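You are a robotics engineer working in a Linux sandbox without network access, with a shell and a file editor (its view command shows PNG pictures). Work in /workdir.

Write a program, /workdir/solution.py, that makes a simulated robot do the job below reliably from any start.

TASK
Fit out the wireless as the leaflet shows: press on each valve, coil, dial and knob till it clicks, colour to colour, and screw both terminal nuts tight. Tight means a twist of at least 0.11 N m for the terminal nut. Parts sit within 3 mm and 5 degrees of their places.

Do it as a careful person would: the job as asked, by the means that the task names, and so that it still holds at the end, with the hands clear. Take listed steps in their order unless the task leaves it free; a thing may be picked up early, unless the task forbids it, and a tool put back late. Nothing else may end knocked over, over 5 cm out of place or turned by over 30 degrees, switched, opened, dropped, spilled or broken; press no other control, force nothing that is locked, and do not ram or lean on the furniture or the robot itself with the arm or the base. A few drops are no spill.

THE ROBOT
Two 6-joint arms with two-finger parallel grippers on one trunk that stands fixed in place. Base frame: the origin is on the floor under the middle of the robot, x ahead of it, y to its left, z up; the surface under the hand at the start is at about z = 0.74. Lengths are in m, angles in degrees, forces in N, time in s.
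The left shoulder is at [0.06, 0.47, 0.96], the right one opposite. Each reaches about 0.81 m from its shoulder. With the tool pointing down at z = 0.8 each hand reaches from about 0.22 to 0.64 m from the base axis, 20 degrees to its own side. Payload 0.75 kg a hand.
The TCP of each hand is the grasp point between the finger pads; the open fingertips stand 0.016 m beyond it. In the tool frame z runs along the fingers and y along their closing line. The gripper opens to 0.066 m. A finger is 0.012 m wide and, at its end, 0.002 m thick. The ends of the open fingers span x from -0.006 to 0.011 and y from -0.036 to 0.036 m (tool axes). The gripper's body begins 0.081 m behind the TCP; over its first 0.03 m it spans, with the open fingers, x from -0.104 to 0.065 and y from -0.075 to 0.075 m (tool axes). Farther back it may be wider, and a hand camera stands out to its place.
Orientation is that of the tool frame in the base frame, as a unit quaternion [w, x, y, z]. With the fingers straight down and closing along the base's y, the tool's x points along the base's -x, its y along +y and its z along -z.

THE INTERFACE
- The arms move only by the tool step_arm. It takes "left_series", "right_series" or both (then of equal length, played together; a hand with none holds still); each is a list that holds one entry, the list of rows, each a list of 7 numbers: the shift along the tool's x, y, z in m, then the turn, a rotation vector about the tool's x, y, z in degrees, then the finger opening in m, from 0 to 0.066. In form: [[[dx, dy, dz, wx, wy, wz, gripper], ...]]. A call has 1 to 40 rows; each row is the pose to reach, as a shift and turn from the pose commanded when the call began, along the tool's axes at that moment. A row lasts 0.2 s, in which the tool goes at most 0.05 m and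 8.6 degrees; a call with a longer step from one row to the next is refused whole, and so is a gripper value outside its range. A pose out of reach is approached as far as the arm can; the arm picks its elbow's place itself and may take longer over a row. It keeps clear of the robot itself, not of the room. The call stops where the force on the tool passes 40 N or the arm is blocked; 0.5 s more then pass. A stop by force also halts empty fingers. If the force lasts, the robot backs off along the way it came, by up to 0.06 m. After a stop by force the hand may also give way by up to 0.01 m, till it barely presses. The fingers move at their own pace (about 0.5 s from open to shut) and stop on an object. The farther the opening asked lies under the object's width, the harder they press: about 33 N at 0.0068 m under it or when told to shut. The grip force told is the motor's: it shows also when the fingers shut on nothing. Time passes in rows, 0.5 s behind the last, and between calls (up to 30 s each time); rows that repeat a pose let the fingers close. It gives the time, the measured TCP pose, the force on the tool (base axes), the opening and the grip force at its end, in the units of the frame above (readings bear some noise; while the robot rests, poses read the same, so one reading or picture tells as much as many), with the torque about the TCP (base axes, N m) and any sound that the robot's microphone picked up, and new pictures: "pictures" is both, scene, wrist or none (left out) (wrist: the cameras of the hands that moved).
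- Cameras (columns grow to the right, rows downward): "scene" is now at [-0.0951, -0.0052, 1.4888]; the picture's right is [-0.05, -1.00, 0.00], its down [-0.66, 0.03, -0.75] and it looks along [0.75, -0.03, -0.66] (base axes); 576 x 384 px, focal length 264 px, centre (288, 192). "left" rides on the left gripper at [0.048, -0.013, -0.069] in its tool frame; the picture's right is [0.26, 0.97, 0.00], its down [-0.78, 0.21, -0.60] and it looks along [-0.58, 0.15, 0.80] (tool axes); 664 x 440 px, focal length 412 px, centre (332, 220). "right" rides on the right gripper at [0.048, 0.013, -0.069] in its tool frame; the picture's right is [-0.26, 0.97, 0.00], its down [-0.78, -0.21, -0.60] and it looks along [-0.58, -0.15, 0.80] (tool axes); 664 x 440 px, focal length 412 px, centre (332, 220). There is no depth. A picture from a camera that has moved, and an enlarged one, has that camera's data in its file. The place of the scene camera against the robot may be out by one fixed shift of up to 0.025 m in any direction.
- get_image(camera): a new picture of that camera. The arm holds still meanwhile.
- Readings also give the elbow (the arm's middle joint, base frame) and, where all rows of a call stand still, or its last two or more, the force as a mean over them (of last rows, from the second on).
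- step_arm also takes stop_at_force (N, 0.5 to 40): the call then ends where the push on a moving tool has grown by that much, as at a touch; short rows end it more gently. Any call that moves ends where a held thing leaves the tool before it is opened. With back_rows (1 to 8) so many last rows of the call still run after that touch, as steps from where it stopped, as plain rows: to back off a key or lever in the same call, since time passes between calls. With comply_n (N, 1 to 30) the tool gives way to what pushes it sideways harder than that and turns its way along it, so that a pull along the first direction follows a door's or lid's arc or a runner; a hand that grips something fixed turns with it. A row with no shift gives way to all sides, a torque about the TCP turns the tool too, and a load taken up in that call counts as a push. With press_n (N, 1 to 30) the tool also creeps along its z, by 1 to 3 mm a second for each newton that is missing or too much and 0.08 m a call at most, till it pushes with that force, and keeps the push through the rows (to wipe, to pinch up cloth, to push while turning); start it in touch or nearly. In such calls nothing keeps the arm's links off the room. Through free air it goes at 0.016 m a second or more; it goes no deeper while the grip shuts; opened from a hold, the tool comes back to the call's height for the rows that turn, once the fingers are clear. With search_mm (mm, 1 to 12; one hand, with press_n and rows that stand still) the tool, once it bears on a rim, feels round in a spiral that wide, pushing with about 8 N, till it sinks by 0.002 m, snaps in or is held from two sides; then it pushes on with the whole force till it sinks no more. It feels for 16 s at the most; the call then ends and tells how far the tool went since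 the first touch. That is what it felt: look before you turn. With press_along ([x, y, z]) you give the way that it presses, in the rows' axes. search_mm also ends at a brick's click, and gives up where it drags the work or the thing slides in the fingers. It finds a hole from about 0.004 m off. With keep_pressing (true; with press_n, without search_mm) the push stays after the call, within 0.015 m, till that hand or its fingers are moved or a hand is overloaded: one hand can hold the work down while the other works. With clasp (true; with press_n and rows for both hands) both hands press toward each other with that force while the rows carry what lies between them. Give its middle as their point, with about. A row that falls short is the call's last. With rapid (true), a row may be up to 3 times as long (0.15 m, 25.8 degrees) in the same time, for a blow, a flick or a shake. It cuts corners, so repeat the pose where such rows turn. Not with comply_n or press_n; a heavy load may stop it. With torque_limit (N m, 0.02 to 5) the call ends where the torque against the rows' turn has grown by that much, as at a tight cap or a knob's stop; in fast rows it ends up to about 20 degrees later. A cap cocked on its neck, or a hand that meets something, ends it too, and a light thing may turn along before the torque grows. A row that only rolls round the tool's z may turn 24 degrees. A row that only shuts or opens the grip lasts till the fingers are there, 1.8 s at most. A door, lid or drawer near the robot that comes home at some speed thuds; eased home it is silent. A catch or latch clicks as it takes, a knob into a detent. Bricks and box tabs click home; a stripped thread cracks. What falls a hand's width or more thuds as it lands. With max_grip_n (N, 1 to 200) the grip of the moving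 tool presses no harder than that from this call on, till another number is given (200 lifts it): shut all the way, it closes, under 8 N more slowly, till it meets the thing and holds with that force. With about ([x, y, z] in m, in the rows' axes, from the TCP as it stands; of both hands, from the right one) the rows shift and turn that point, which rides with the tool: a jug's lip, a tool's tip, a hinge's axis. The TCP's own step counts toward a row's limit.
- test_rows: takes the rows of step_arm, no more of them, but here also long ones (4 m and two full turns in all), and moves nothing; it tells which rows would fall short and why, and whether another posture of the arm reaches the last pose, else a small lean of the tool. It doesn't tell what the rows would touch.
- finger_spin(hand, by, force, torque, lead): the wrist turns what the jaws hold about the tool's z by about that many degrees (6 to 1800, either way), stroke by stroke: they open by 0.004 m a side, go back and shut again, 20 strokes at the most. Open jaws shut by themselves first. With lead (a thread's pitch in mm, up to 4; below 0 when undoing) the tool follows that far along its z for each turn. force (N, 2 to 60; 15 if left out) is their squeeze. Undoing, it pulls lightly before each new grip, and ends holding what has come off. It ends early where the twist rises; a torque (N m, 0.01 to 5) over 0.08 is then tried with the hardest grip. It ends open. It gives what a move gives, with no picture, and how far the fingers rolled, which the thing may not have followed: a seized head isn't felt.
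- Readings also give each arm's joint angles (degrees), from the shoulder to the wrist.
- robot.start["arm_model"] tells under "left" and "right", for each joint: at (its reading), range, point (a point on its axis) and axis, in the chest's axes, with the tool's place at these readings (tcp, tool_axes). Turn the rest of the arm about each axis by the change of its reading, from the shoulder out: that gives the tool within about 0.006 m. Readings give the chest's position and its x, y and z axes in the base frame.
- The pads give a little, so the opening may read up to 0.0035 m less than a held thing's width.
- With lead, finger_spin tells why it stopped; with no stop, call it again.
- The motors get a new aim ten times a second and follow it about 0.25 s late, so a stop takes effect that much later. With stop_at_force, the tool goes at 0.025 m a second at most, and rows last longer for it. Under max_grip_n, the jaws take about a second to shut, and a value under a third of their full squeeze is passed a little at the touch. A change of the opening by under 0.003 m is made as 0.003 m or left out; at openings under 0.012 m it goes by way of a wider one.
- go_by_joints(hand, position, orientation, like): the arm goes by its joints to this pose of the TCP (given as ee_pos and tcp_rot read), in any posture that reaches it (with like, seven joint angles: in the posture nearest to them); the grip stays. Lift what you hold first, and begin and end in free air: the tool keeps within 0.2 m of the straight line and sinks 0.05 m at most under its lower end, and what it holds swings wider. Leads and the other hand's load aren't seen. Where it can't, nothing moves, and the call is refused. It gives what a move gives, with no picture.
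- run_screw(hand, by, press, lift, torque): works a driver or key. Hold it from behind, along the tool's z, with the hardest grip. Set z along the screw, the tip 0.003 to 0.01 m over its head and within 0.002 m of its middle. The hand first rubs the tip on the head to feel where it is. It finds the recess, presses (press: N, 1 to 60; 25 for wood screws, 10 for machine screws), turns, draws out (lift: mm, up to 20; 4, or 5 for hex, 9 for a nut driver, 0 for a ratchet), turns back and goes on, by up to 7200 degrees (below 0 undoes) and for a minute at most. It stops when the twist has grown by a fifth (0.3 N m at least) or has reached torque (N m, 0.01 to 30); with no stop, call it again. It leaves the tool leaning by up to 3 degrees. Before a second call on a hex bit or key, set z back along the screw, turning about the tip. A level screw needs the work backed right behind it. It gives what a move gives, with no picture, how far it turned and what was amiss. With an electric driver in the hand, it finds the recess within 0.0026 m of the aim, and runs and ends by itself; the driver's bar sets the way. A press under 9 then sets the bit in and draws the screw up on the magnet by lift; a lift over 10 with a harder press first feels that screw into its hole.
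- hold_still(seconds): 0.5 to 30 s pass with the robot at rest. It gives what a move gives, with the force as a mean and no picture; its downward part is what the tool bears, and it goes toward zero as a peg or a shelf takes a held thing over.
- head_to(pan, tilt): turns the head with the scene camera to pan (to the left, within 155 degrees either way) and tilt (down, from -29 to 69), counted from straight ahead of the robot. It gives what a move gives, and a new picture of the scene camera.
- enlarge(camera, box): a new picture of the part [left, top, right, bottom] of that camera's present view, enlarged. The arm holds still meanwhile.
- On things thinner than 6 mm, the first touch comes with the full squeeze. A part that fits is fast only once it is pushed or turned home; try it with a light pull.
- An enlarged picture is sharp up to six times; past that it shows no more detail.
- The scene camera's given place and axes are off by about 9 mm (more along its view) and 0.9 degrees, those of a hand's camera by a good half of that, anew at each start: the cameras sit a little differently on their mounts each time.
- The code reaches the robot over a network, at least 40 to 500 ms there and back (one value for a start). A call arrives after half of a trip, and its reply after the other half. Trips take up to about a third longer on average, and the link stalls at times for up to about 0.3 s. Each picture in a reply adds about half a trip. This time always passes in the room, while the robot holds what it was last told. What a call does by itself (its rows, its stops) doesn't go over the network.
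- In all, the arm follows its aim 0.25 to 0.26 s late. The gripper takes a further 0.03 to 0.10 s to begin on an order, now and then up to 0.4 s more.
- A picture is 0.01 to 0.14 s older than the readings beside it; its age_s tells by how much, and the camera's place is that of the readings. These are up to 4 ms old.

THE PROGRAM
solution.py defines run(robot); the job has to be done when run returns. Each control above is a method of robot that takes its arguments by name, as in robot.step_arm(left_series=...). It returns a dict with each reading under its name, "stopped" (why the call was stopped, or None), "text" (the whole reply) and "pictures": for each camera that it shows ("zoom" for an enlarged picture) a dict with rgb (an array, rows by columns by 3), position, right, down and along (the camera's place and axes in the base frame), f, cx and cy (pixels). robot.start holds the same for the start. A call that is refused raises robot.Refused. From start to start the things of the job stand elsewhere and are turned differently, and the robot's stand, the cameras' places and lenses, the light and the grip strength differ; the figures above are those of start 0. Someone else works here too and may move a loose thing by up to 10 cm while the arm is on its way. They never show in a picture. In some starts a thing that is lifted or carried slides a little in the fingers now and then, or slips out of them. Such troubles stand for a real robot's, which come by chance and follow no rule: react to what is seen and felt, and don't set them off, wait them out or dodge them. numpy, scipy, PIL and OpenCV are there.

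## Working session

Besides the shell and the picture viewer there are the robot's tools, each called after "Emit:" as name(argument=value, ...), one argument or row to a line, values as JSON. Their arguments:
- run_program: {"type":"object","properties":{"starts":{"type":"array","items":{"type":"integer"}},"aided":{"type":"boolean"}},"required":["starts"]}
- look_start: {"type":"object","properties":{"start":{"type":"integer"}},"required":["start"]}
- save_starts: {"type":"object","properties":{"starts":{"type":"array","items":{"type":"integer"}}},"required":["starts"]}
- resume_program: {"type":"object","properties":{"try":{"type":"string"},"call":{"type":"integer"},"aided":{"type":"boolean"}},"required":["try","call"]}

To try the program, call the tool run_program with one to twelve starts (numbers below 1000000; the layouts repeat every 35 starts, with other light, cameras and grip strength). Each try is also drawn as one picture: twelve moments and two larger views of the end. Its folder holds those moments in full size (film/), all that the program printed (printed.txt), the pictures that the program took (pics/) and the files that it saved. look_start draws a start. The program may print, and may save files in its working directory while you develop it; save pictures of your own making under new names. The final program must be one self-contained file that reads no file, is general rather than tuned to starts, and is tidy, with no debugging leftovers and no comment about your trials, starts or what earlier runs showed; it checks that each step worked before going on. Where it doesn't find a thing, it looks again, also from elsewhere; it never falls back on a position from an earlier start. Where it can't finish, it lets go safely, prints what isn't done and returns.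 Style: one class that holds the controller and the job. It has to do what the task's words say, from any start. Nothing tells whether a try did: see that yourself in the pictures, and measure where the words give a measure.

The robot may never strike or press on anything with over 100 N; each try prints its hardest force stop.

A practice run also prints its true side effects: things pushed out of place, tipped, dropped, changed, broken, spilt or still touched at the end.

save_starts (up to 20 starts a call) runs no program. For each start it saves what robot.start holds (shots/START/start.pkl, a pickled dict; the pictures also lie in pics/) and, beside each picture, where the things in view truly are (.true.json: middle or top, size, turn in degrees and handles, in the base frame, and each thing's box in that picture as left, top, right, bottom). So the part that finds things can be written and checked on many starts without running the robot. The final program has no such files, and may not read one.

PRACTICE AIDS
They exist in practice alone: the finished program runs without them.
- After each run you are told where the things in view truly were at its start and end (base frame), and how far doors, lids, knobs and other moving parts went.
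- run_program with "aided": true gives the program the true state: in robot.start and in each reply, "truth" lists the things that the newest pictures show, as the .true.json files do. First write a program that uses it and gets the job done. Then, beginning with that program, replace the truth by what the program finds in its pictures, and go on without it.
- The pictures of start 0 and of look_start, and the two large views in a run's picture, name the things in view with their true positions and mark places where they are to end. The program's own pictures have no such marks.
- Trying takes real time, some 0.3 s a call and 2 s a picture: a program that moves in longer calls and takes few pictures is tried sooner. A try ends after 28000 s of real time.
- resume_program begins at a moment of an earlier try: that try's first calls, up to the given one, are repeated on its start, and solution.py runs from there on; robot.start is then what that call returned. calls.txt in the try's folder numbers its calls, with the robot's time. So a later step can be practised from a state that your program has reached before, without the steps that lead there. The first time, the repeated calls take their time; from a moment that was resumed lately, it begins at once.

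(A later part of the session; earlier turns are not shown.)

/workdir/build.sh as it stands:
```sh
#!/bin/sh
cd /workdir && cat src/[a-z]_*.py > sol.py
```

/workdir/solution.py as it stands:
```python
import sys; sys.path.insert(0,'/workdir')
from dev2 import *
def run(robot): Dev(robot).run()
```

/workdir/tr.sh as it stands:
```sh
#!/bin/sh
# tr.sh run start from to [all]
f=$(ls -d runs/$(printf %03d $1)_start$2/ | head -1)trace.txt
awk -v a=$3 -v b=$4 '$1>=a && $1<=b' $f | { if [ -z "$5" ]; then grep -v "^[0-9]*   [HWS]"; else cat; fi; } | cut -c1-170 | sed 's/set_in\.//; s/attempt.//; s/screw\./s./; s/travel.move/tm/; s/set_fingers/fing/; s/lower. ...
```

Emit:
run_program(
  starts=[162,163,164,165,166,167,168,169,170,171,172,173],
  aided=true,
)

```text
start 162: the program ran to its end; ended at 1104 s after 678 calls; force stops 0; side effects: none; picture: runs/053_start162/film.png
truly, at the start (base frame, m): valve wireless middle [0.555, -0.057, 0.776], turned -86.0 degrees; red valve middle [0.574, -0.361, 0.784], turned -85.0 degrees; yellow valve middle [0.744, -0.209, 0.784], turned -113.0 degrees; green valve middle [0.546, -0.286, 0.784], turned -96.0 degrees; blue valve middle [0.759, -0.327, 0.784], turned -120.0 degrees; orange coil middle [0.626, 0.21, 0.777], turned -107.0 degrees; purple coil middle [0.66, 0.361, 0.77], turned -104.0 degrees; large brown dial middle [0.526, 0.238, 0.752], turned -86.0 degrees; large brown dial middle [0.526, 0.338, 0.752], turned -62.0 degrees; small cream knob middle [0.389, -0.207, 0.749], turned -120.0 degrees; small cream knob middle [0.425, -0.311, 0.749], turned -90.0 degrees; small cream knob middle [0.495, -0.342, 0.749], turned -58.0 degrees; small cream knob middle [0.438, 0.165, 0.749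], turned -90.0 degrees; terminal nut middle [0.382, 0.282, 0.748], turned -94.0 degrees; terminal nut middle [0.355, 0.226, 0.748], turned -100.0 degrees
truly, at the end (base frame, m): valve wireless middle [0.553, -0.058, 0.776], turned -87.0 degrees; red valve middle [0.613, -0.02, 0.84], turned -65.0 degrees; yellow valve middle [0.616, -0.077, 0.84], turned -116.0 degrees; green valve middle [0.619, -0.135, 0.84], turned -73.0 degrees; blue valve middle [0.623, -0.193, 0.84], turned -95.0 degrees; orange coil middle [0.606, 0.093, 0.833], turned -87.0 degrees; purple coil middle [0.609, 0.041, 0.826], turned -89.0 degrees; large brown dial middle [0.497, 0.067, 0.809], turned -104.0 degrees; large brown dial middle [0.502, -0.016, 0.809], turned -93.0 degrees; small cream knob middle [0.571, -0.196, 0.806], turned -129.0 degrees; small cream knob middle [0.564, -0.08, 0.806], turned -92.0 degrees; small cream knob middle [0.567, -0.138, 0.806], turned -41.0 degrees; small cream knob middle [0.561, -0.023, 0.806], turned -95.0 degrees; terminal nut middle [0.496, -0.121, 0.808], turned -87.0 degrees; terminal nut middle [0.501, -0.196, 0.808], turned -152.0 degrees
The wireless is fitted out.
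678 END fitted 14 tight 2 t 1104.3

start 163: the program ran to its end; ended at 1244 s after 683 calls; force stops 0; side effects: none; picture: runs/053_start163/film.png
truly, at the start (base frame, m): valve wireless middle [0.529, -0.043, 0.776], turned -81.0 degrees; red valve middle [0.585, -0.347, 0.784], turned -82.0 degrees; yellow valve middle [0.628, -0.28, 0.784], turned -75.0 degrees; green valve middle [0.567, -0.284, 0.784], turned -79.0 degrees; blue valve middle [0.657, -0.4, 0.784], turned -83.0 degrees; orange coil middle [0.637, 0.25, 0.777], turned -81.0 degrees; purple coil middle [0.728, 0.326, 0.77], turned -95.0 degrees; large brown dial middle [0.531, 0.217, 0.752], turned -121.0 degrees; large brown dial middle [0.525, 0.365, 0.752], turned -94.0 degrees; small cream knob middle [0.398, -0.267, 0.749], turned -91.0 degrees; small cream knob middle [0.472, -0.307, 0.749], turned -74.0 degrees; small cream knob middle [0.353, -0.343, 0.749], turned -122.0 degrees; small cream knob middle [0.341, 0.119, 0.749], turned -109.0 degrees; terminal nut middle [0.397, 0.301, 0.748], turned -65.0 degrees; terminal nut middle [0.482, 0.291, 0.748], turned -104.0 degrees
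truly, at the end (base frame, m): valve wireless middle [0.528, -0.045, 0.776], turned -81.0 degrees; red valve middle [0.584, -0.001, 0.84], turned -72.0 degrees; yellow valve middle [0.593, -0.058, 0.84], turned -36.0 degrees; green valve middle [0.602, -0.116, 0.84], turned -56.0 degrees; blue valve middle [0.61, -0.173, 0.84], turned -34.0 degrees; orange coil middle [0.567, 0.111, 0.833], turned -81.0 degrees; purple coil middle [0.575, 0.059, 0.826], turned -82.0 degrees; large brown dial middle [0.474, -0.008, 0.809], turned -141.0 degrees; large brown dial middle [0.461, 0.074, 0.809], turned -124.0 degrees; small cream knob middle [0.55, -0.123, 0.806], turned -88.0 degrees; small cream knob middle [0.541, -0.066, 0.806], turned -57.0 degrees; small cream knob middle [0.559, -0.181, 0.806], turned -117.0 degrees; small cream knob middle [0.533, -0.009, 0.806], turned -150.0 degrees; terminal nut middle [0.489, -0.187, 0.808], turned -167.0 degrees; terminal nut middle [0.478, -0.113, 0.808], turned -125.0 degrees
The wireless is fitted out.
683 END fitted 14 tight 2 t 1244.2

start 164: the program ran to its end; ended at 1039 s after 697 calls; force stops 0; side effects: none; picture: runs/053_start164/film.png
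truly, at the start (base frame, m): valve wireless middle [0.593, -0.018, 0.776], turned -102.0 degrees; red valve middle [0.543, -0.379, 0.784], turned -68.0 degrees; yellow valve middle [0.641, -0.302, 0.784], turned -76.0 degrees; green valve middle [0.542, -0.303, 0.784], turned -100.0 degrees; blue valve middle [0.746, -0.347, 0.784], turned -103.0 degrees; orange coil middle [0.629, 0.24, 0.777], turned -103.0 degrees; purple coil middle [0.701, 0.331, 0.77], turned -103.0 degrees; large brown dial middle [0.526, 0.25, 0.752], turned -93.0 degrees; large brown dial middle [0.559, 0.353, 0.752], turned -70.0 degrees; small cream knob middle [0.386, -0.248, 0.749], turned -119.0 degrees; small cream knob middle [0.424, -0.309, 0.749], turned -84.0 degrees; small cream knob middle [0.435, -0.393, 0.749], turned -121.0 degrees; small cream knob middle [0.356, 0.161, 0.749], turned -105.0 degrees; terminal nut middle [0.415, 0.29, 0.748], turned -105.0 degrees; terminal nut middle [0.395, 0.355, 0.748], turned -75.0 degrees
truly, at the end (base frame, m): valve wireless middle [0.593, -0.019, 0.776], turned -102.0 degrees; red valve middle [0.66, 0.002, 0.84], turned -40.0 degrees; yellow valve middle [0.648, -0.055, 0.84], turned -116.0 degrees; green valve middle [0.636, -0.111, 0.84], turned -85.0 degrees; blue valve middle [0.624, -0.168, 0.84], turned -85.0 degrees; orange coil middle [0.684, 0.113, 0.833], turned -101.0 degrees; purple coil middle [0.673, 0.062, 0.826], turned -103.0 degrees; large brown dial middle [0.572, 0.116, 0.809], turned -104.0 degrees; large brown dial middle [0.555, 0.035, 0.809], turned -97.0 degrees; small cream knob middle [0.573, -0.157, 0.806], turned -122.0 degrees; small cream knob middle [0.598, -0.044, 0.806], turned -70.0 degrees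; small cream knob middle [0.585, -0.1, 0.806], turned -98.0 degrees; small cream knob middle [0.61, 0.013, 0.806], turned -90.0 degrees; terminal nut middle [0.521, -0.065, 0.808], turned -153.0 degrees; terminal nut middle [0.506, -0.139, 0.808], turned -145.0 degrees
The wireless is fitted out.
697 END fitted 14 tight 2 t 1038.8

start 165: the program ran to its end; ended at 1307 s after 783 calls; force stops 0; side effects: none; picture: runs/053_start165/film.png
truly, at the start (base frame, m): valve wireless middle [0.594, -0.016, 0.776], turned -101.0 degrees; red valve middle [0.57, -0.393, 0.784], turned -101.0 degrees; yellow valve middle [0.655, -0.266, 0.784], turned -94.0 degrees; green valve middle [0.579, -0.279, 0.784], turned -89.0 degrees; blue valve middle [0.672, -0.364, 0.784], turned -107.0 degrees; orange coil middle [0.625, 0.217, 0.777], turned -98.0 degrees; purple coil middle [0.683, 0.27, 0.77], turned -55.0 degrees; large brown dial middle [0.525, 0.228, 0.752], turned -93.0 degrees; large brown dial middle [0.556, 0.304, 0.752], turned -80.0 degrees; small cream knob middle [0.377, -0.185, 0.749], turned -95.0 degrees; small cream knob middle [0.499, -0.302, 0.749], turned -82.0 degrees; small cream knob middle [0.449, -0.336, 0.749], turned -82.0 degrees; small cream knob middle [0.337, 0.145, 0.749], turned -91.0 degrees; terminal nut middle [0.369, 0.286, 0.748], turned -65.0 degrees; terminal nut middle [0.456, 0.355, 0.748], turned -55.0 degrees
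truly, at the end (base frame, m): valve wireless middle [0.593, -0.017, 0.776], turned -101.0 degrees; red valve middle [0.661, 0.006, 0.84], turned -71.0 degrees; yellow valve middle [0.65, -0.051, 0.84], turned -75.0 degrees; green valve middle [0.639, -0.108, 0.84], turned -76.0 degrees; blue valve middle [0.628, -0.165, 0.84], turned -88.0 degrees; orange coil middle [0.682, 0.117, 0.833], turned -100.0 degrees; purple coil middle [0.672, 0.066, 0.826], turned -99.0 degrees; large brown dial middle [0.555, 0.037, 0.809], turned -25.0 degrees; large brown dial middle [0.57, 0.118, 0.809], turned -98.0 degrees; small cream knob middle [0.599, -0.041, 0.806], turned -98.0 degrees; small cream knob middle [0.577, -0.155, 0.806], turned -75.0 degrees; small cream knob middle [0.588, -0.098, 0.806], turned -67.0 degrees; small cream knob middle [0.61, 0.016, 0.806], turned -56.0 degrees; terminal nut middle [0.509, -0.138, 0.808], turned -108.0 degrees; terminal nut middle [0.523, -0.064, 0.808], turned -75.0 degrees
284 MISHAP RuntimeError the knob is no longer where it was
Mishap: the knob is no longer where it was.
478 MISHAP RuntimeError the dial is not where it was
Mishap: the dial is not where it was.
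The wireless is fitted out.
783 END fitted 14 tight 2 t 1306.6

start 166: the program ran to its end; ended at 1291 s after 720 calls; force stops 0; side effects: none; picture: runs/053_start166/film.png
truly, at the start (base frame, m): valve wireless middle [0.574, -0.034, 0.776], turned -102.0 degrees; red valve middle [0.557, -0.408, 0.784], turned -93.0 degrees; yellow valve middle [0.728, -0.276, 0.784], turned -73.0 degrees; green valve middle [0.55, -0.311, 0.784], turned -91.0 degrees; blue valve middle [0.744, -0.389, 0.784], turned -99.0 degrees; orange coil middle [0.638, 0.246, 0.777], turned -104.0 degrees; purple coil middle [0.742, 0.311, 0.77], turned -97.0 degrees; large brown dial middle [0.528, 0.248, 0.752], turned -78.0 degrees; large brown dial middle [0.594, 0.33, 0.752], turned -91.0 degrees; small cream knob middle [0.493, -0.279, 0.749], turned -53.0 degrees; small cream knob middle [0.433, -0.295, 0.749], turned -84.0 degrees; small cream knob middle [0.494, -0.367, 0.749], turned -121.0 degrees; small cream knob middle [0.368, 0.144, 0.749], turned -102.0 degrees; terminal nut middle [0.395, 0.305, 0.748], turned -106.0 degrees; terminal nut middle [0.384, 0.237, 0.748], turned -127.0 degrees
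truly, at the end (base frame, m): valve wireless middle [0.572, -0.036, 0.776], turned -102.0 degrees; red valve middle [0.64, -0.015, 0.84], turned -61.0 degrees; yellow valve middle [0.628, -0.071, 0.84], turned -53.0 degrees; green valve middle [0.616, -0.128, 0.84], turned -77.0 degrees; blue valve middle [0.604, -0.185, 0.84], turned -78.0 degrees; orange coil middle [0.664, 0.096, 0.833], turned -103.0 degrees; purple coil middle [0.653, 0.045, 0.826], turned -104.0 degrees; large brown dial middle [0.552, 0.099, 0.809], turned -91.0 degrees; large brown dial middle [0.535, 0.018, 0.809], turned -120.0 degrees; small cream knob middle [0.565, -0.117, 0.806], turned -41.0 degrees; small cream knob middle [0.577, -0.06, 0.806], turned -71.0 degrees; small cream knob middle [0.553, -0.174, 0.806], turned -112.0 degrees; small cream knob middle [0.589, -0.004, 0.806], turned -88.0 degrees; terminal nut middle [0.485, -0.155, 0.808], turned -157.0 degrees; terminal nut middle [0.501, -0.082, 0.808], turned -60.0 degrees
329 heard pop
The wireless is fitted out.
720 END fitted 14 tight 2 t 1291.0

start 167: the program ran to its end; ended at 1030 s after 684 calls; force stops 0; side effects: none; picture: runs/053_start167/film.png
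truly, at the start (base frame, m): valve wireless middle [0.555, -0.043, 0.776], turned -85.0 degrees; red valve middle [0.548, -0.397, 0.784], turned -64.0 degrees; yellow valve middle [0.633, -0.314, 0.784], turned -116.0 degrees; green valve middle [0.551, -0.295, 0.784], turned -125.0 degrees; blue valve middle [0.614, -0.383, 0.784], turned -103.0 degrees; orange coil middle [0.651, 0.197, 0.777], turned -105.0 degrees; purple coil middle [0.734, 0.299, 0.77], turned -121.0 degrees; large brown dial middle [0.569, 0.233, 0.752], turned -78.0 degrees; large brown dial middle [0.526, 0.342, 0.752], turned -85.0 degrees; small cream knob middle [0.387, -0.272, 0.749], turned -57.0 degrees; small cream knob middle [0.444, -0.313, 0.749], turned -112.0 degrees; small cream knob middle [0.46, -0.378, 0.749], turned -84.0 degrees; small cream knob middle [0.423, 0.19, 0.749], turned -102.0 degrees; terminal nut middle [0.388, 0.275, 0.748], turned -116.0 degrees; terminal nut middle [0.347, 0.209, 0.748], turned -108.0 degrees
truly, at the end (base frame, m): valve wireless middle [0.555, -0.044, 0.776], turned -85.0 degrees; red valve middle [0.614, -0.004, 0.84], turned -33.0 degrees; yellow valve middle [0.618, -0.062, 0.84], turned -34.0 degrees; green valve middle [0.623, -0.12, 0.84], turned -104.0 degrees; blue valve middle [0.628, -0.178, 0.84], turned -64.0 degrees; orange coil middle [0.604, 0.108, 0.833], turned -84.0 degrees; purple coil middle [0.609, 0.056, 0.826], turned -85.0 degrees; large brown dial middle [0.503, -0.003, 0.809], turned -101.0 degrees; large brown dial middle [0.496, 0.079, 0.809], turned -112.0 degrees; small cream knob middle [0.576, -0.182, 0.806], turned -60.0 degrees; small cream knob middle [0.571, -0.124, 0.806], turned -99.0 degrees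; small cream knob middle [0.567, -0.066, 0.806], turned -79.0 degrees; small cream knob middle [0.562, -0.009, 0.806], turned -107.0 degrees; terminal nut middle [0.506, -0.184, 0.808], turned -177.0 degrees; terminal nut middle [0.5, -0.109, 0.808], turned -88.0 degrees
35 MISHAP RuntimeError the terminal nut is no longer where it was
Mishap: the terminal nut is no longer where it was.
153 STOP ['travel', 'move', 'send'] stopped in row 9 (left hand): the held thing left the tool; the commanded pose is now the measured one
153 MISHAP RuntimeError the terminal nut has slipped out
Mishap: the terminal nut has slipped out.
The wireless is fitted out.
684 END fitted 14 tight 2 t 1030.3

start 168: the program ran to its end; ended at 1187 s after 738 calls; force stops 0; side effects: none; picture: runs/053_start168/film.png
truly, at the start (base frame, m): valve wireless middle [0.576, -0.005, 0.776], turned -95.0 degrees; red valve middle [0.546, -0.344, 0.784], turned -73.0 degrees; yellow valve middle [0.651, -0.257, 0.784], turned -83.0 degrees; green valve middle [0.582, -0.259, 0.784], turned -99.0 degrees; blue valve middle [0.754, -0.324, 0.784], turned -63.0 degrees; orange coil middle [0.675, 0.227, 0.777], turned -56.0 degrees; purple coil middle [0.704, 0.297, 0.77], turned -130.0 degrees; large brown dial middle [0.549, 0.247, 0.752], turned -101.0 degrees; large brown dial middle [0.55, 0.367, 0.752], turned -52.0 degrees; small cream knob middle [0.462, -0.289, 0.749], turned -89.0 degrees; small cream knob middle [0.381, -0.223, 0.749], turned -69.0 degrees; small cream knob middle [0.419, -0.422, 0.749], turned -109.0 degrees; small cream knob middle [0.468, 0.251, 0.749], turned -92.0 degrees; terminal nut middle [0.378, 0.173, 0.748], turned -89.0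 degrees; terminal nut middle [0.391, 0.231, 0.748], turned -103.0 degrees
truly, at the end (base frame, m): valve wireless middle [0.575, -0.006, 0.776], turned -95.0 degrees; red valve middle [0.64, 0.023, 0.84], turned -47.0 degrees; yellow valve middle [0.635, -0.034, 0.84], turned -58.0 degrees; green valve middle [0.63, -0.092, 0.84], turned -89.0 degrees; blue valve middle [0.625, -0.15, 0.84], turned -46.0 degrees; orange coil middle [0.65, 0.136, 0.833], turned -95.0 degrees; purple coil middle [0.645, 0.084, 0.826], turned -95.0 degrees; large brown dial middle [0.539, 0.126, 0.809], turned -111.0 degrees; large brown dial middle [0.531, 0.043, 0.809], turned -82.0 degrees; small cream knob middle [0.583, -0.03, 0.806], turned -64.0 degrees; small cream knob middle [0.578, -0.088, 0.806], turned -69.0 degrees; small cream knob middle [0.573, -0.145, 0.806], turned -85.0 degrees; small cream knob middle [0.588, 0.028, 0.806], turned -105.0 degrees; terminal nut middle [0.503, -0.135, 0.808], turned -126.0 degrees; terminal nut middle [0.51, -0.061, 0.808], turned -125.0 degrees
128 NUT at 7.1 0.811
315 MISHAP RuntimeError the knob is no longer where it was
Mishap: the knob is no longer where it was.
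The wireless is fitted out.
738 END fitted 14 tight 2 t 1187.4

start 169: the program ran to its end; ended at 1053 s after 659 calls; force stops 0; side effects: none; picture: runs/053_start169/film.png
truly, at the start (base frame, m): valve wireless middle [0.548, -0.011, 0.776], turned -100.0 degrees; red valve middle [0.588, -0.418, 0.784], turned -63.0 degrees; yellow valve middle [0.634, -0.296, 0.784], turned -97.0 degrees; green valve middle [0.571, -0.294, 0.784], turned -104.0 degrees; blue valve middle [0.764, -0.378, 0.784], turned -102.0 degrees; orange coil middle [0.687, 0.234, 0.777], turned -120.0 degrees; purple coil middle [0.705, 0.298, 0.77], turned -61.0 degrees; large brown dial middle [0.528, 0.252, 0.752], turned -92.0 degrees; large brown dial middle [0.54, 0.329, 0.752], turned -84.0 degrees; small cream knob middle [0.506, -0.252, 0.749], turned -62.0 degrees; small cream knob middle [0.484, -0.334, 0.749], turned -101.0 degrees; small cream knob middle [0.461, -0.394, 0.749], turned -72.0 degrees; small cream knob middle [0.362, 0.11, 0.749], turned -108.0 degrees; terminal nut middle [0.38, 0.206, 0.748], turned -100.0 degrees; terminal nut middle [0.47, 0.322, 0.748], turned -120.0 degrees
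truly, at the end (base frame, m): valve wireless middle [0.547, -0.011, 0.776], turned -100.0 degrees; red valve middle [0.614, 0.012, 0.84], turned -31.0 degrees; yellow valve middle [0.604, -0.045, 0.84], turned -56.0 degrees; green valve middle [0.594, -0.102, 0.84], turned -89.0 degrees; blue valve middle [0.584, -0.159, 0.84], turned -79.0 degrees; orange coil middle [0.634, 0.124, 0.833], turned -99.0 degrees; purple coil middle [0.625, 0.072, 0.826], turned -99.0 degrees; large brown dial middle [0.508, 0.041, 0.809], turned -110.0 degrees; large brown dial middle [0.522, 0.123, 0.809], turned -103.0 degrees; small cream knob middle [0.543, -0.093, 0.806], turned -51.0 degrees; small cream knob middle [0.533, -0.15, 0.806], turned -94.0 degrees; small cream knob middle [0.553, -0.036, 0.806], turned -41.0 degrees; small cream knob middle [0.563, 0.021, 0.806], turned -99.0 degrees; terminal nut middle [0.477, -0.06, 0.808], turned -112.0 degrees; terminal nut middle [0.464, -0.134, 0.808], turned 179.0 degrees
The wireless is fitted out.
659 END fitted 14 tight 2 t 1053.2

start 170: the program ran to its end; ended at 1131 s after 749 calls; force stops 0; side effects: none; picture: runs/053_start170/film.png
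truly, at the start (base frame, m): valve wireless middle [0.557, -0.026, 0.776], turned -101.0 degrees; red valve middle [0.558, -0.348, 0.784], turned -109.0 degrees; yellow valve middle [0.667, -0.268, 0.784], turned -90.0 degrees; green valve middle [0.545, -0.271, 0.784], turned -108.0 degrees; blue valve middle [0.739, -0.317, 0.784], turned -121.0 degrees; orange coil middle [0.674, 0.255, 0.777], turned -76.0 degrees; purple coil middle [0.718, 0.31, 0.77], turned -102.0 degrees; large brown dial middle [0.597, 0.249, 0.752], turned -97.0 degrees; large brown dial middle [0.515, 0.343, 0.752], turned -98.0 degrees; small cream knob middle [0.379, -0.248, 0.749], turned -102.0 degrees; small cream knob middle [0.613, -0.292, 0.749], turned -82.0 degrees; small cream knob middle [0.445, -0.422, 0.749], turned -102.0 degrees; small cream knob middle [0.468, 0.249, 0.749], turned -81.0 degrees; terminal nut middle [0.367, 0.154, 0.748], turned -114.0 degrees; terminal nut middle [0.448, 0.383, 0.748], turned -115.0 degrees
truly, at the end (base frame, m): valve wireless middle [0.556, -0.027, 0.776], turned -101.0 degrees; red valve middle [0.624, -0.004, 0.84], turned -86.0 degrees; yellow valve middle [0.613, -0.061, 0.84], turned -82.0 degrees; green valve middle [0.602, -0.118, 0.84], turned -100.0 degrees; blue valve middle [0.592, -0.175, 0.84], turned -106.0 degrees; orange coil middle [0.645, 0.107, 0.833], turned -101.0 degrees; purple coil middle [0.635, 0.056, 0.826], turned -103.0 degrees; large brown dial middle [0.517, 0.026, 0.809], turned -118.0 degrees; large brown dial middle [0.533, 0.107, 0.809], turned -119.0 degrees; small cream knob middle [0.551, -0.109, 0.806], turned -101.0 degrees; small cream knob middle [0.541, -0.166, 0.806], turned -117.0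 degrees; small cream knob middle [0.562, -0.052, 0.806], turned -69.0 degrees; small cream knob middle [0.573, 0.005, 0.806], turned -96.0 degrees; terminal nut middle [0.472, -0.149, 0.808], turned -139.0 degrees; terminal nut middle [0.486, -0.075, 0.808], turned -160.0 degrees
46 STOP ['pick_up', 'move', 'send'] stopped in row 4 (left hand): the held thing left the tool; the commanded pose is now the measured one
46 MISHAP RuntimeError the terminal nut has slipped out
Mishap: the terminal nut has slipped out.
77 STOP ['travel', 'move', 'send'] stopped in row 4 (left hand): the held thing left the tool; the commanded pose is now the measured one
77 MISHAP RuntimeError the terminal nut has slipped out
Mishap: the terminal nut has slipped out.
The wireless is fitted out.
749 END fitted 14 tight 2 t 1130.6

start 171: the program ran to its end; ended at 1141 s after 707 calls; force stops 0; side effects: none; picture: runs/053_start171/film.png
truly, at the start (base frame, m): valve wireless middle [0.576, -0.04, 0.776], turned -96.0 degrees; red valve middle [0.58, -0.378, 0.784], turned -57.0 degrees; yellow valve middle [0.681, -0.273, 0.784], turned -114.0 degrees; green valve middle [0.588, -0.311, 0.784], turned -96.0 degrees; blue valve middle [0.695, -0.41, 0.784], turned -111.0 degrees; orange coil middle [0.702, 0.217, 0.777], turned -111.0 degrees; purple coil middle [0.719, 0.311, 0.77], turned -92.0 degrees; large brown dial middle [0.599, 0.246, 0.752], turned -104.0 degrees; large brown dial middle [0.495, 0.368, 0.752], turned -54.0 degrees; small cream knob middle [0.434, -0.298, 0.749], turned -91.0 degrees; small cream knob middle [0.359, -0.307, 0.749], turned -53.0 degrees; small cream knob middle [0.483, -0.427, 0.749], turned -128.0 degrees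; small cream knob middle [0.499, 0.202, 0.749], turned -76.0 degrees; terminal nut middle [0.353, 0.236, 0.748], turned -64.0 degrees; terminal nut middle [0.582, 0.386, 0.748], turned -110.0 degrees
truly, at the end (base frame, m): valve wireless middle [0.575, -0.041, 0.776], turned -96.0 degrees; red valve middle [0.64, -0.013, 0.84], turned -29.0 degrees; yellow valve middle [0.634, -0.07, 0.84], turned -75.0 degrees; green valve middle [0.628, -0.128, 0.84], turned -80.0 degrees; blue valve middle [0.622, -0.186, 0.84], turned -80.0 degrees; orange coil middle [0.652, 0.1, 0.833], turned -96.0 degrees; purple coil middle [0.647, 0.048, 0.826], turned -98.0 degrees; large brown dial middle [0.541, 0.091, 0.809], turned -113.0 degrees; large brown dial middle [0.532, 0.009, 0.809], turned -84.0 degrees; small cream knob middle [0.582, -0.065, 0.806], turned -68.0 degrees; small cream knob middle [0.57, -0.18, 0.806], turned -47.0 degrees; small cream knob middle [0.576, -0.123, 0.806], turned -100.0 degrees; small cream knob middle [0.588, -0.007, 0.806], turned -74.0 degrees; terminal nut middle [0.501, -0.169, 0.808], turned -101.0 degrees; terminal nut middle [0.509, -0.094, 0.808], turned -157.0 degrees
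The wireless is fitted out.
707 END fitted 14 tight 2 t 1140.8

start 172: the program ran to its end; ended at 1000 s after 716 calls; force stops 0; side effects: none; picture: runs/053_start172/film.png
truly, at the start (base frame, m): valve wireless middle [0.556, -0.031, 0.776], turned -78.0 degrees; red valve middle [0.541, -0.412, 0.784], turned -98.0 degrees; yellow valve middle [0.626, -0.277, 0.784], turned -104.0 degrees; green valve middle [0.549, -0.298, 0.784], turned -113.0 degrees; blue valve middle [0.727, -0.392, 0.784], turned -101.0 degrees; orange coil middle [0.666, 0.199, 0.777], turned -79.0 degrees; purple coil middle [0.678, 0.305, 0.77], turned -82.0 degrees; large brown dial middle [0.547, 0.231, 0.752], turned -102.0 degrees; large brown dial middle [0.566, 0.35, 0.752], turned -107.0 degrees; small cream knob middle [0.383, -0.155, 0.749], turned -99.0 degrees; small cream knob middle [0.476, -0.265, 0.749], turned -71.0 degrees; small cream knob middle [0.376, -0.368, 0.749], turned -52.0 degrees; small cream knob middle [0.477, 0.245, 0.749], turned -60.0 degrees; terminal nut middle [0.451, 0.295, 0.748], turned -86.0 degrees; terminal nut middle [0.455, 0.38, 0.748], turned -115.0 degrees
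truly, at the end (base frame, m): valve wireless middle [0.555, -0.032, 0.776], turned -78.0 degrees; red valve middle [0.608, 0.015, 0.84], turned -64.0 degrees; yellow valve middle [0.62, -0.042, 0.84], turned -55.0 degrees; green valve middle [0.632, -0.098, 0.84], turned -87.0 degrees; blue valve middle [0.645, -0.155, 0.84], turned -61.0 degrees; orange coil middle [0.585, 0.126, 0.833], turned -77.0 degrees; purple coil middle [0.596, 0.075, 0.826], turned -78.0 degrees; large brown dial middle [0.499, 0.002, 0.809], turned -121.0 degrees; large brown dial middle [0.481, 0.083, 0.809], turned -135.0 degrees; small cream knob middle [0.57, -0.053, 0.806], turned -119.0 degrees; small cream knob middle [0.582, -0.109, 0.806], turned -73.0 degrees; small cream knob middle [0.594, -0.166, 0.806], turned -39.0 degrees; small cream knob middle [0.557, 0.004, 0.806], turned -61.0 degrees; terminal nut middle [0.509, -0.103, 0.808], turned 162.0 degrees; terminal nut middle [0.524, -0.177, 0.808], turned -172.0 degrees
246 NUT at 7.2 0.808
The wireless is fitted out.
716 END fitted 14 tight 2 t 1000.1

start 173: the program ran to its end; ended at 1314 s after 718 calls; force stops 0; side effects: none; picture: runs/053_start173/film.png
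truly, at the start (base frame, m): valve wireless middle [0.592, -0.042, 0.776], turned -73.0 degrees; red valve middle [0.586, -0.417, 0.784], turned -128.0 degrees; yellow valve middle [0.627, -0.312, 0.784], turned -83.0 degrees; green valve middle [0.542, -0.283, 0.784], turned -96.0 degrees; blue valve middle [0.718, -0.299, 0.784], turned -89.0 degrees; orange coil middle [0.672, 0.226, 0.777], turned -73.0 degrees; purple coil middle [0.673, 0.33, 0.77], turned -112.0 degrees; large brown dial middle [0.533, 0.238, 0.752], turned -101.0 degrees; large brown dial middle [0.454, 0.332, 0.752], turned -64.0 degrees; small cream knob middle [0.447, -0.29, 0.749], turned -110.0 degrees; small cream knob middle [0.567, -0.339, 0.749], turned -88.0 degrees; small cream knob middle [0.436, -0.384, 0.749], turned -99.0 degrees; small cream knob middle [0.398, 0.16, 0.749], turned -82.0 degrees; terminal nut middle [0.352, 0.219, 0.748], turned -78.0 degrees; terminal nut middle [0.338, 0.304, 0.748], turned -57.0 degrees
truly, at the end (base frame, m): valve wireless middle [0.591, -0.043, 0.776], turned -74.0 degrees; red valve middle [0.641, 0.008, 0.84], turned -95.0 degrees; yellow valve middle [0.657, -0.048, 0.84], turned -105.0 degrees; green valve middle [0.673, -0.104, 0.84], turned -98.0 degrees; blue valve middle [0.689, -0.159, 0.84], turned -60.0 degrees; orange coil middle [0.609, 0.116, 0.833], turned -74.0 degrees; purple coil middle [0.624, 0.066, 0.826], turned -77.0 degrees; large brown dial middle [0.509, 0.067, 0.809], turned -117.0 degrees; large brown dial middle [0.532, -0.013, 0.809], turned -90.0 degrees; small cream knob middle [0.623, -0.118, 0.806], turned -102.0 degrees; small cream knob middle [0.607, -0.062, 0.806], turned -84.0 degrees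; small cream knob middle [0.639, -0.174, 0.806], turned -84.0 degrees; small cream knob middle [0.591, -0.007, 0.806], turned -72.0 degrees; terminal nut middle [0.57, -0.189, 0.808], turned -121.0 degrees; terminal nut middle [0.55, -0.117, 0.808], turned -102.0 degrees
The wireless is fitted out.
718 END fitted 14 tight 2 t 1313.8
```

```bash
cd /workdir; ./tr.sh 53 166 312 350
```

```text
312 r finish.move 4 F [2.5 1.9 4.2] Tz 0.06 w 0.0243 off [-0.7 0.5 25.7] tilt 0.1 
313 r finish.ln 3 F [-3.2 -1.7 4.6] Tz 0.04 w 0.0243 off [0.2 -1.9 19.8] tilt 0.4 
315 LOOK [0. -2. 19.6] tilt 0.5 true [0. -2.4 19. ] tilt 1
316 r finish.ln 4 F [2.1 0. 4.2] Tz -0.01 w 0.0243 off [-0. -0.5 16.7] tilt 0.4 
317 r finish.ln 3 F [-4. -4. 4.5] Tz 0.0 w 0.0243 off [-0.4 -0.4 10.8] tilt 0.4 
318 r finish.ln 3 F [0.4 0.2 4.8] Tz -0.01 w 0.0243 off [-0.3 0.2 7. ] tilt 0.4 
320 LOOK [0.2 -0.2 6.9] tilt 0.5 true [0. -0.4 7. ] tilt 1
320 SETIN knob sight True
321 r finish.press.push 4 F [-6. -4.9 5.5] Tz -0.01 w 0.0244 off [-0.5 -0.6 2.1] tilt 0.2 
322 r finish.press.push 4 F [3.2 2.9 9.3] Tz -0.02 w 0.0244 off [-0.6 -0.6 1.7] tilt 0.2 
323 r finish.press.push 4 F [2.6 1.6 12.2] Tz -0.02 w 0.0244 off [-0.8 -0.7 1.6] tilt 0.2 
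324 r finish.press.push 4 F [13.8 9.8 18.1] Tz 0.07 w 0.0244 off [-0.6 -0.8 1.1] tilt 0.2 
325 r finish.press.push 4 F [15.8 13.3 21.1] Tz 0.03 w 0.0244 off [-0.5 -0.8 1. ] tilt 0.3 
326 r finish.press.push 4 F [5.5 5.3 23.2] Tz 0.01 w 0.0244 off [-1.1 -0.8 0.3] tilt 0.1 
327 r finish.press.push 4 F [7.9 7.4 27. ] Tz 0.04 w 0.0244 off [-1.2 -0.8 -0.1] tilt 0.1 
328 r finish.press.push 4 F [4.4 4.8 33.4] Tz -0.06 w 0.0236 off [-4. -3.5 -6.6] tilt 1.1 snap
329 r finish.press.let_go.ease 3 F [1.7 0.9 5.4] Tz -0.04 w 0.0232 off [-4.1 -4.1 -5.8] tilt 1.3 pop
329 heard pop
330 r finish.press.let_go.fing 3 F [1. 0.4 4. ] Tz 0.0 w 0.0342 off [-4.6 -4.5 -6.1] tilt 1.4 
331 r finish.press.regrip.ease 3 F [-4.6 -3.3 -2.2] Tz 0.0 w 0.0342 
332 r finish.press.regrip.nudge 4 F [-13.8 -11.8 2.3] Tz -0.04 w 0.0342 
333 r finish.press.regrip.nudge 2 F [-6.7 -6.3 3.1] Tz 0.02 w 0.0342 
334 r finish.press.regrip.close_on.fing 3 F [-8.2 -5.9 3.9] Tz 0.02 w 0.0244 
335 r finish.press.push 4 F [-0.1 0. 6.2] Tz -0.02 w 0.0244 off [0.3 0.1 1.2] tilt 0.2 
336 r finish.press.push 4 F [-5.6 -4.4 11.7] Tz 0.01 w 0.0244 off [0.4 0.2 1. ] tilt 0.1 
337 r finish.press.push 4 F [7.1 5.9 15.9] Tz 0.01 w 0.0244 off [0.5 -0.1 0.1] tilt 0.2 snap
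338 r finish.press.let_go.ease 3 F [-9.7 -7.8 -0.4] Tz 0.04 w 0.0244 off [0.1 -0.5 0.5] tilt 0.1 
339 r finish.press.let_go.fing 3 F [-8.1 -6.1 2.2] Tz 0.01 w 0.0343 off [0.2 -1. 0. ] tilt 0.2 
339 FITTED knob
340 l park_both.park.tm 13 F [9.6 -2. 2.2] Tz -0.01 w 0.0655 
341 r park_both.park.tm 18 F [9.7 3.6 1.2] Tz 0.0 w 0.0343 
341 PLAN 4 knob right lean 24 cost 0 [490.9 -275. 739.8] [559.6 -115. 796.5]
342 r finish.fetch.take.inspect.tm 8 F [-7.9 -5.6 3.1] Tz -0.09 w 0.066 
344 r finish.fetch.take.reach_for.tm 8 F [1.6 1.2 3.4] Tz 0.06 w 0.0409 
345 r finish.fetch.take.pick_up.move 3 F [-3.6 -2.4 4.7] Tz 0.03 w 0.0409 
347 r finish.fetch.take.pick_up.nudge 4 F [-0.5 -0.4 4.5] Tz -0.05 w 0.0409 
349 r finish.fetch.take.pick_up.nudge 4 F [0.4 -0.9 4.9] Tz -0.09 w 0.0409 
350 r finish.fetch.take.pick_up.close_on.fing 3 F [-2.6 -1.6 5. ] Tz -0.07 w 0.0244 
```

```bash
cd /workdir && ./build.sh && cp sol.py solution.py && python3 -c "import ast;ast.parse(open('solution.py').read())" && grep -n "open(\|pickle\|truth\|sys\.\|/workdir" solution.py; head -30 solution.py
```

```text
"""Fits out the valve wireless in the leaflet's order: nuts, knobs, dials, coils, valves.

Everything is found by fitting outlines to the edges in the pictures. A Kalman filter keeps track of the
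arms' joint errors, the hand cameras, the wireless and the part in the hand. Lengths are in metres and
angles in radians, but outlines, pillars and places on the wireless are drawn in millimetres.
"""
from collections import namedtuple
from functools import partial
from itertools import combinations

import cv2
import numpy as np
from scipy.optimize import linear_sum_assignment
from scipy.spatial.distance import cdist
from scipy.spatial.transform import Rotation

# ---------------------------------------------------------------- the arms

TABLE = 0.74
UP = np.array([0.0, 0.0, 1.0])
SIDE = {"left": 1, "right": -1}
OTHER = {"left": "right", "right": "left"}
SHOULDER = {hand: np.array([0.06, 0.47 * side, 0.96]) for hand, side in SIDE.items()}
UPPER_ARM, FOREARM, HAND = np.array([0.05955, 0.0, 0.3]), 0.3, 0.19974
LOCKED, STRAIGHTEST, LOWEST = np.radians([15, 25, 68.7])
JOINT_ENDS = np.radians([[-170, -100, 0, -172, -100, -172], [170, 80, 170, 172, 122, 172]])
STIFFNESS = np.degrees([2.5, 3.1, 2.8, 0.7, 1.15, np.inf])
SAG = np.radians([0.0, 0.4, 1.9, 0.0, 0.0, 0.0])
LEVEL_MOVES = np.array([[1, 0, 0], [0, 1, 0], [0, 0, 1], [0, 0, 0], [0, -1, -1], [0, 0, 0.0]])
ROLL = np.eye(6)[5]
```

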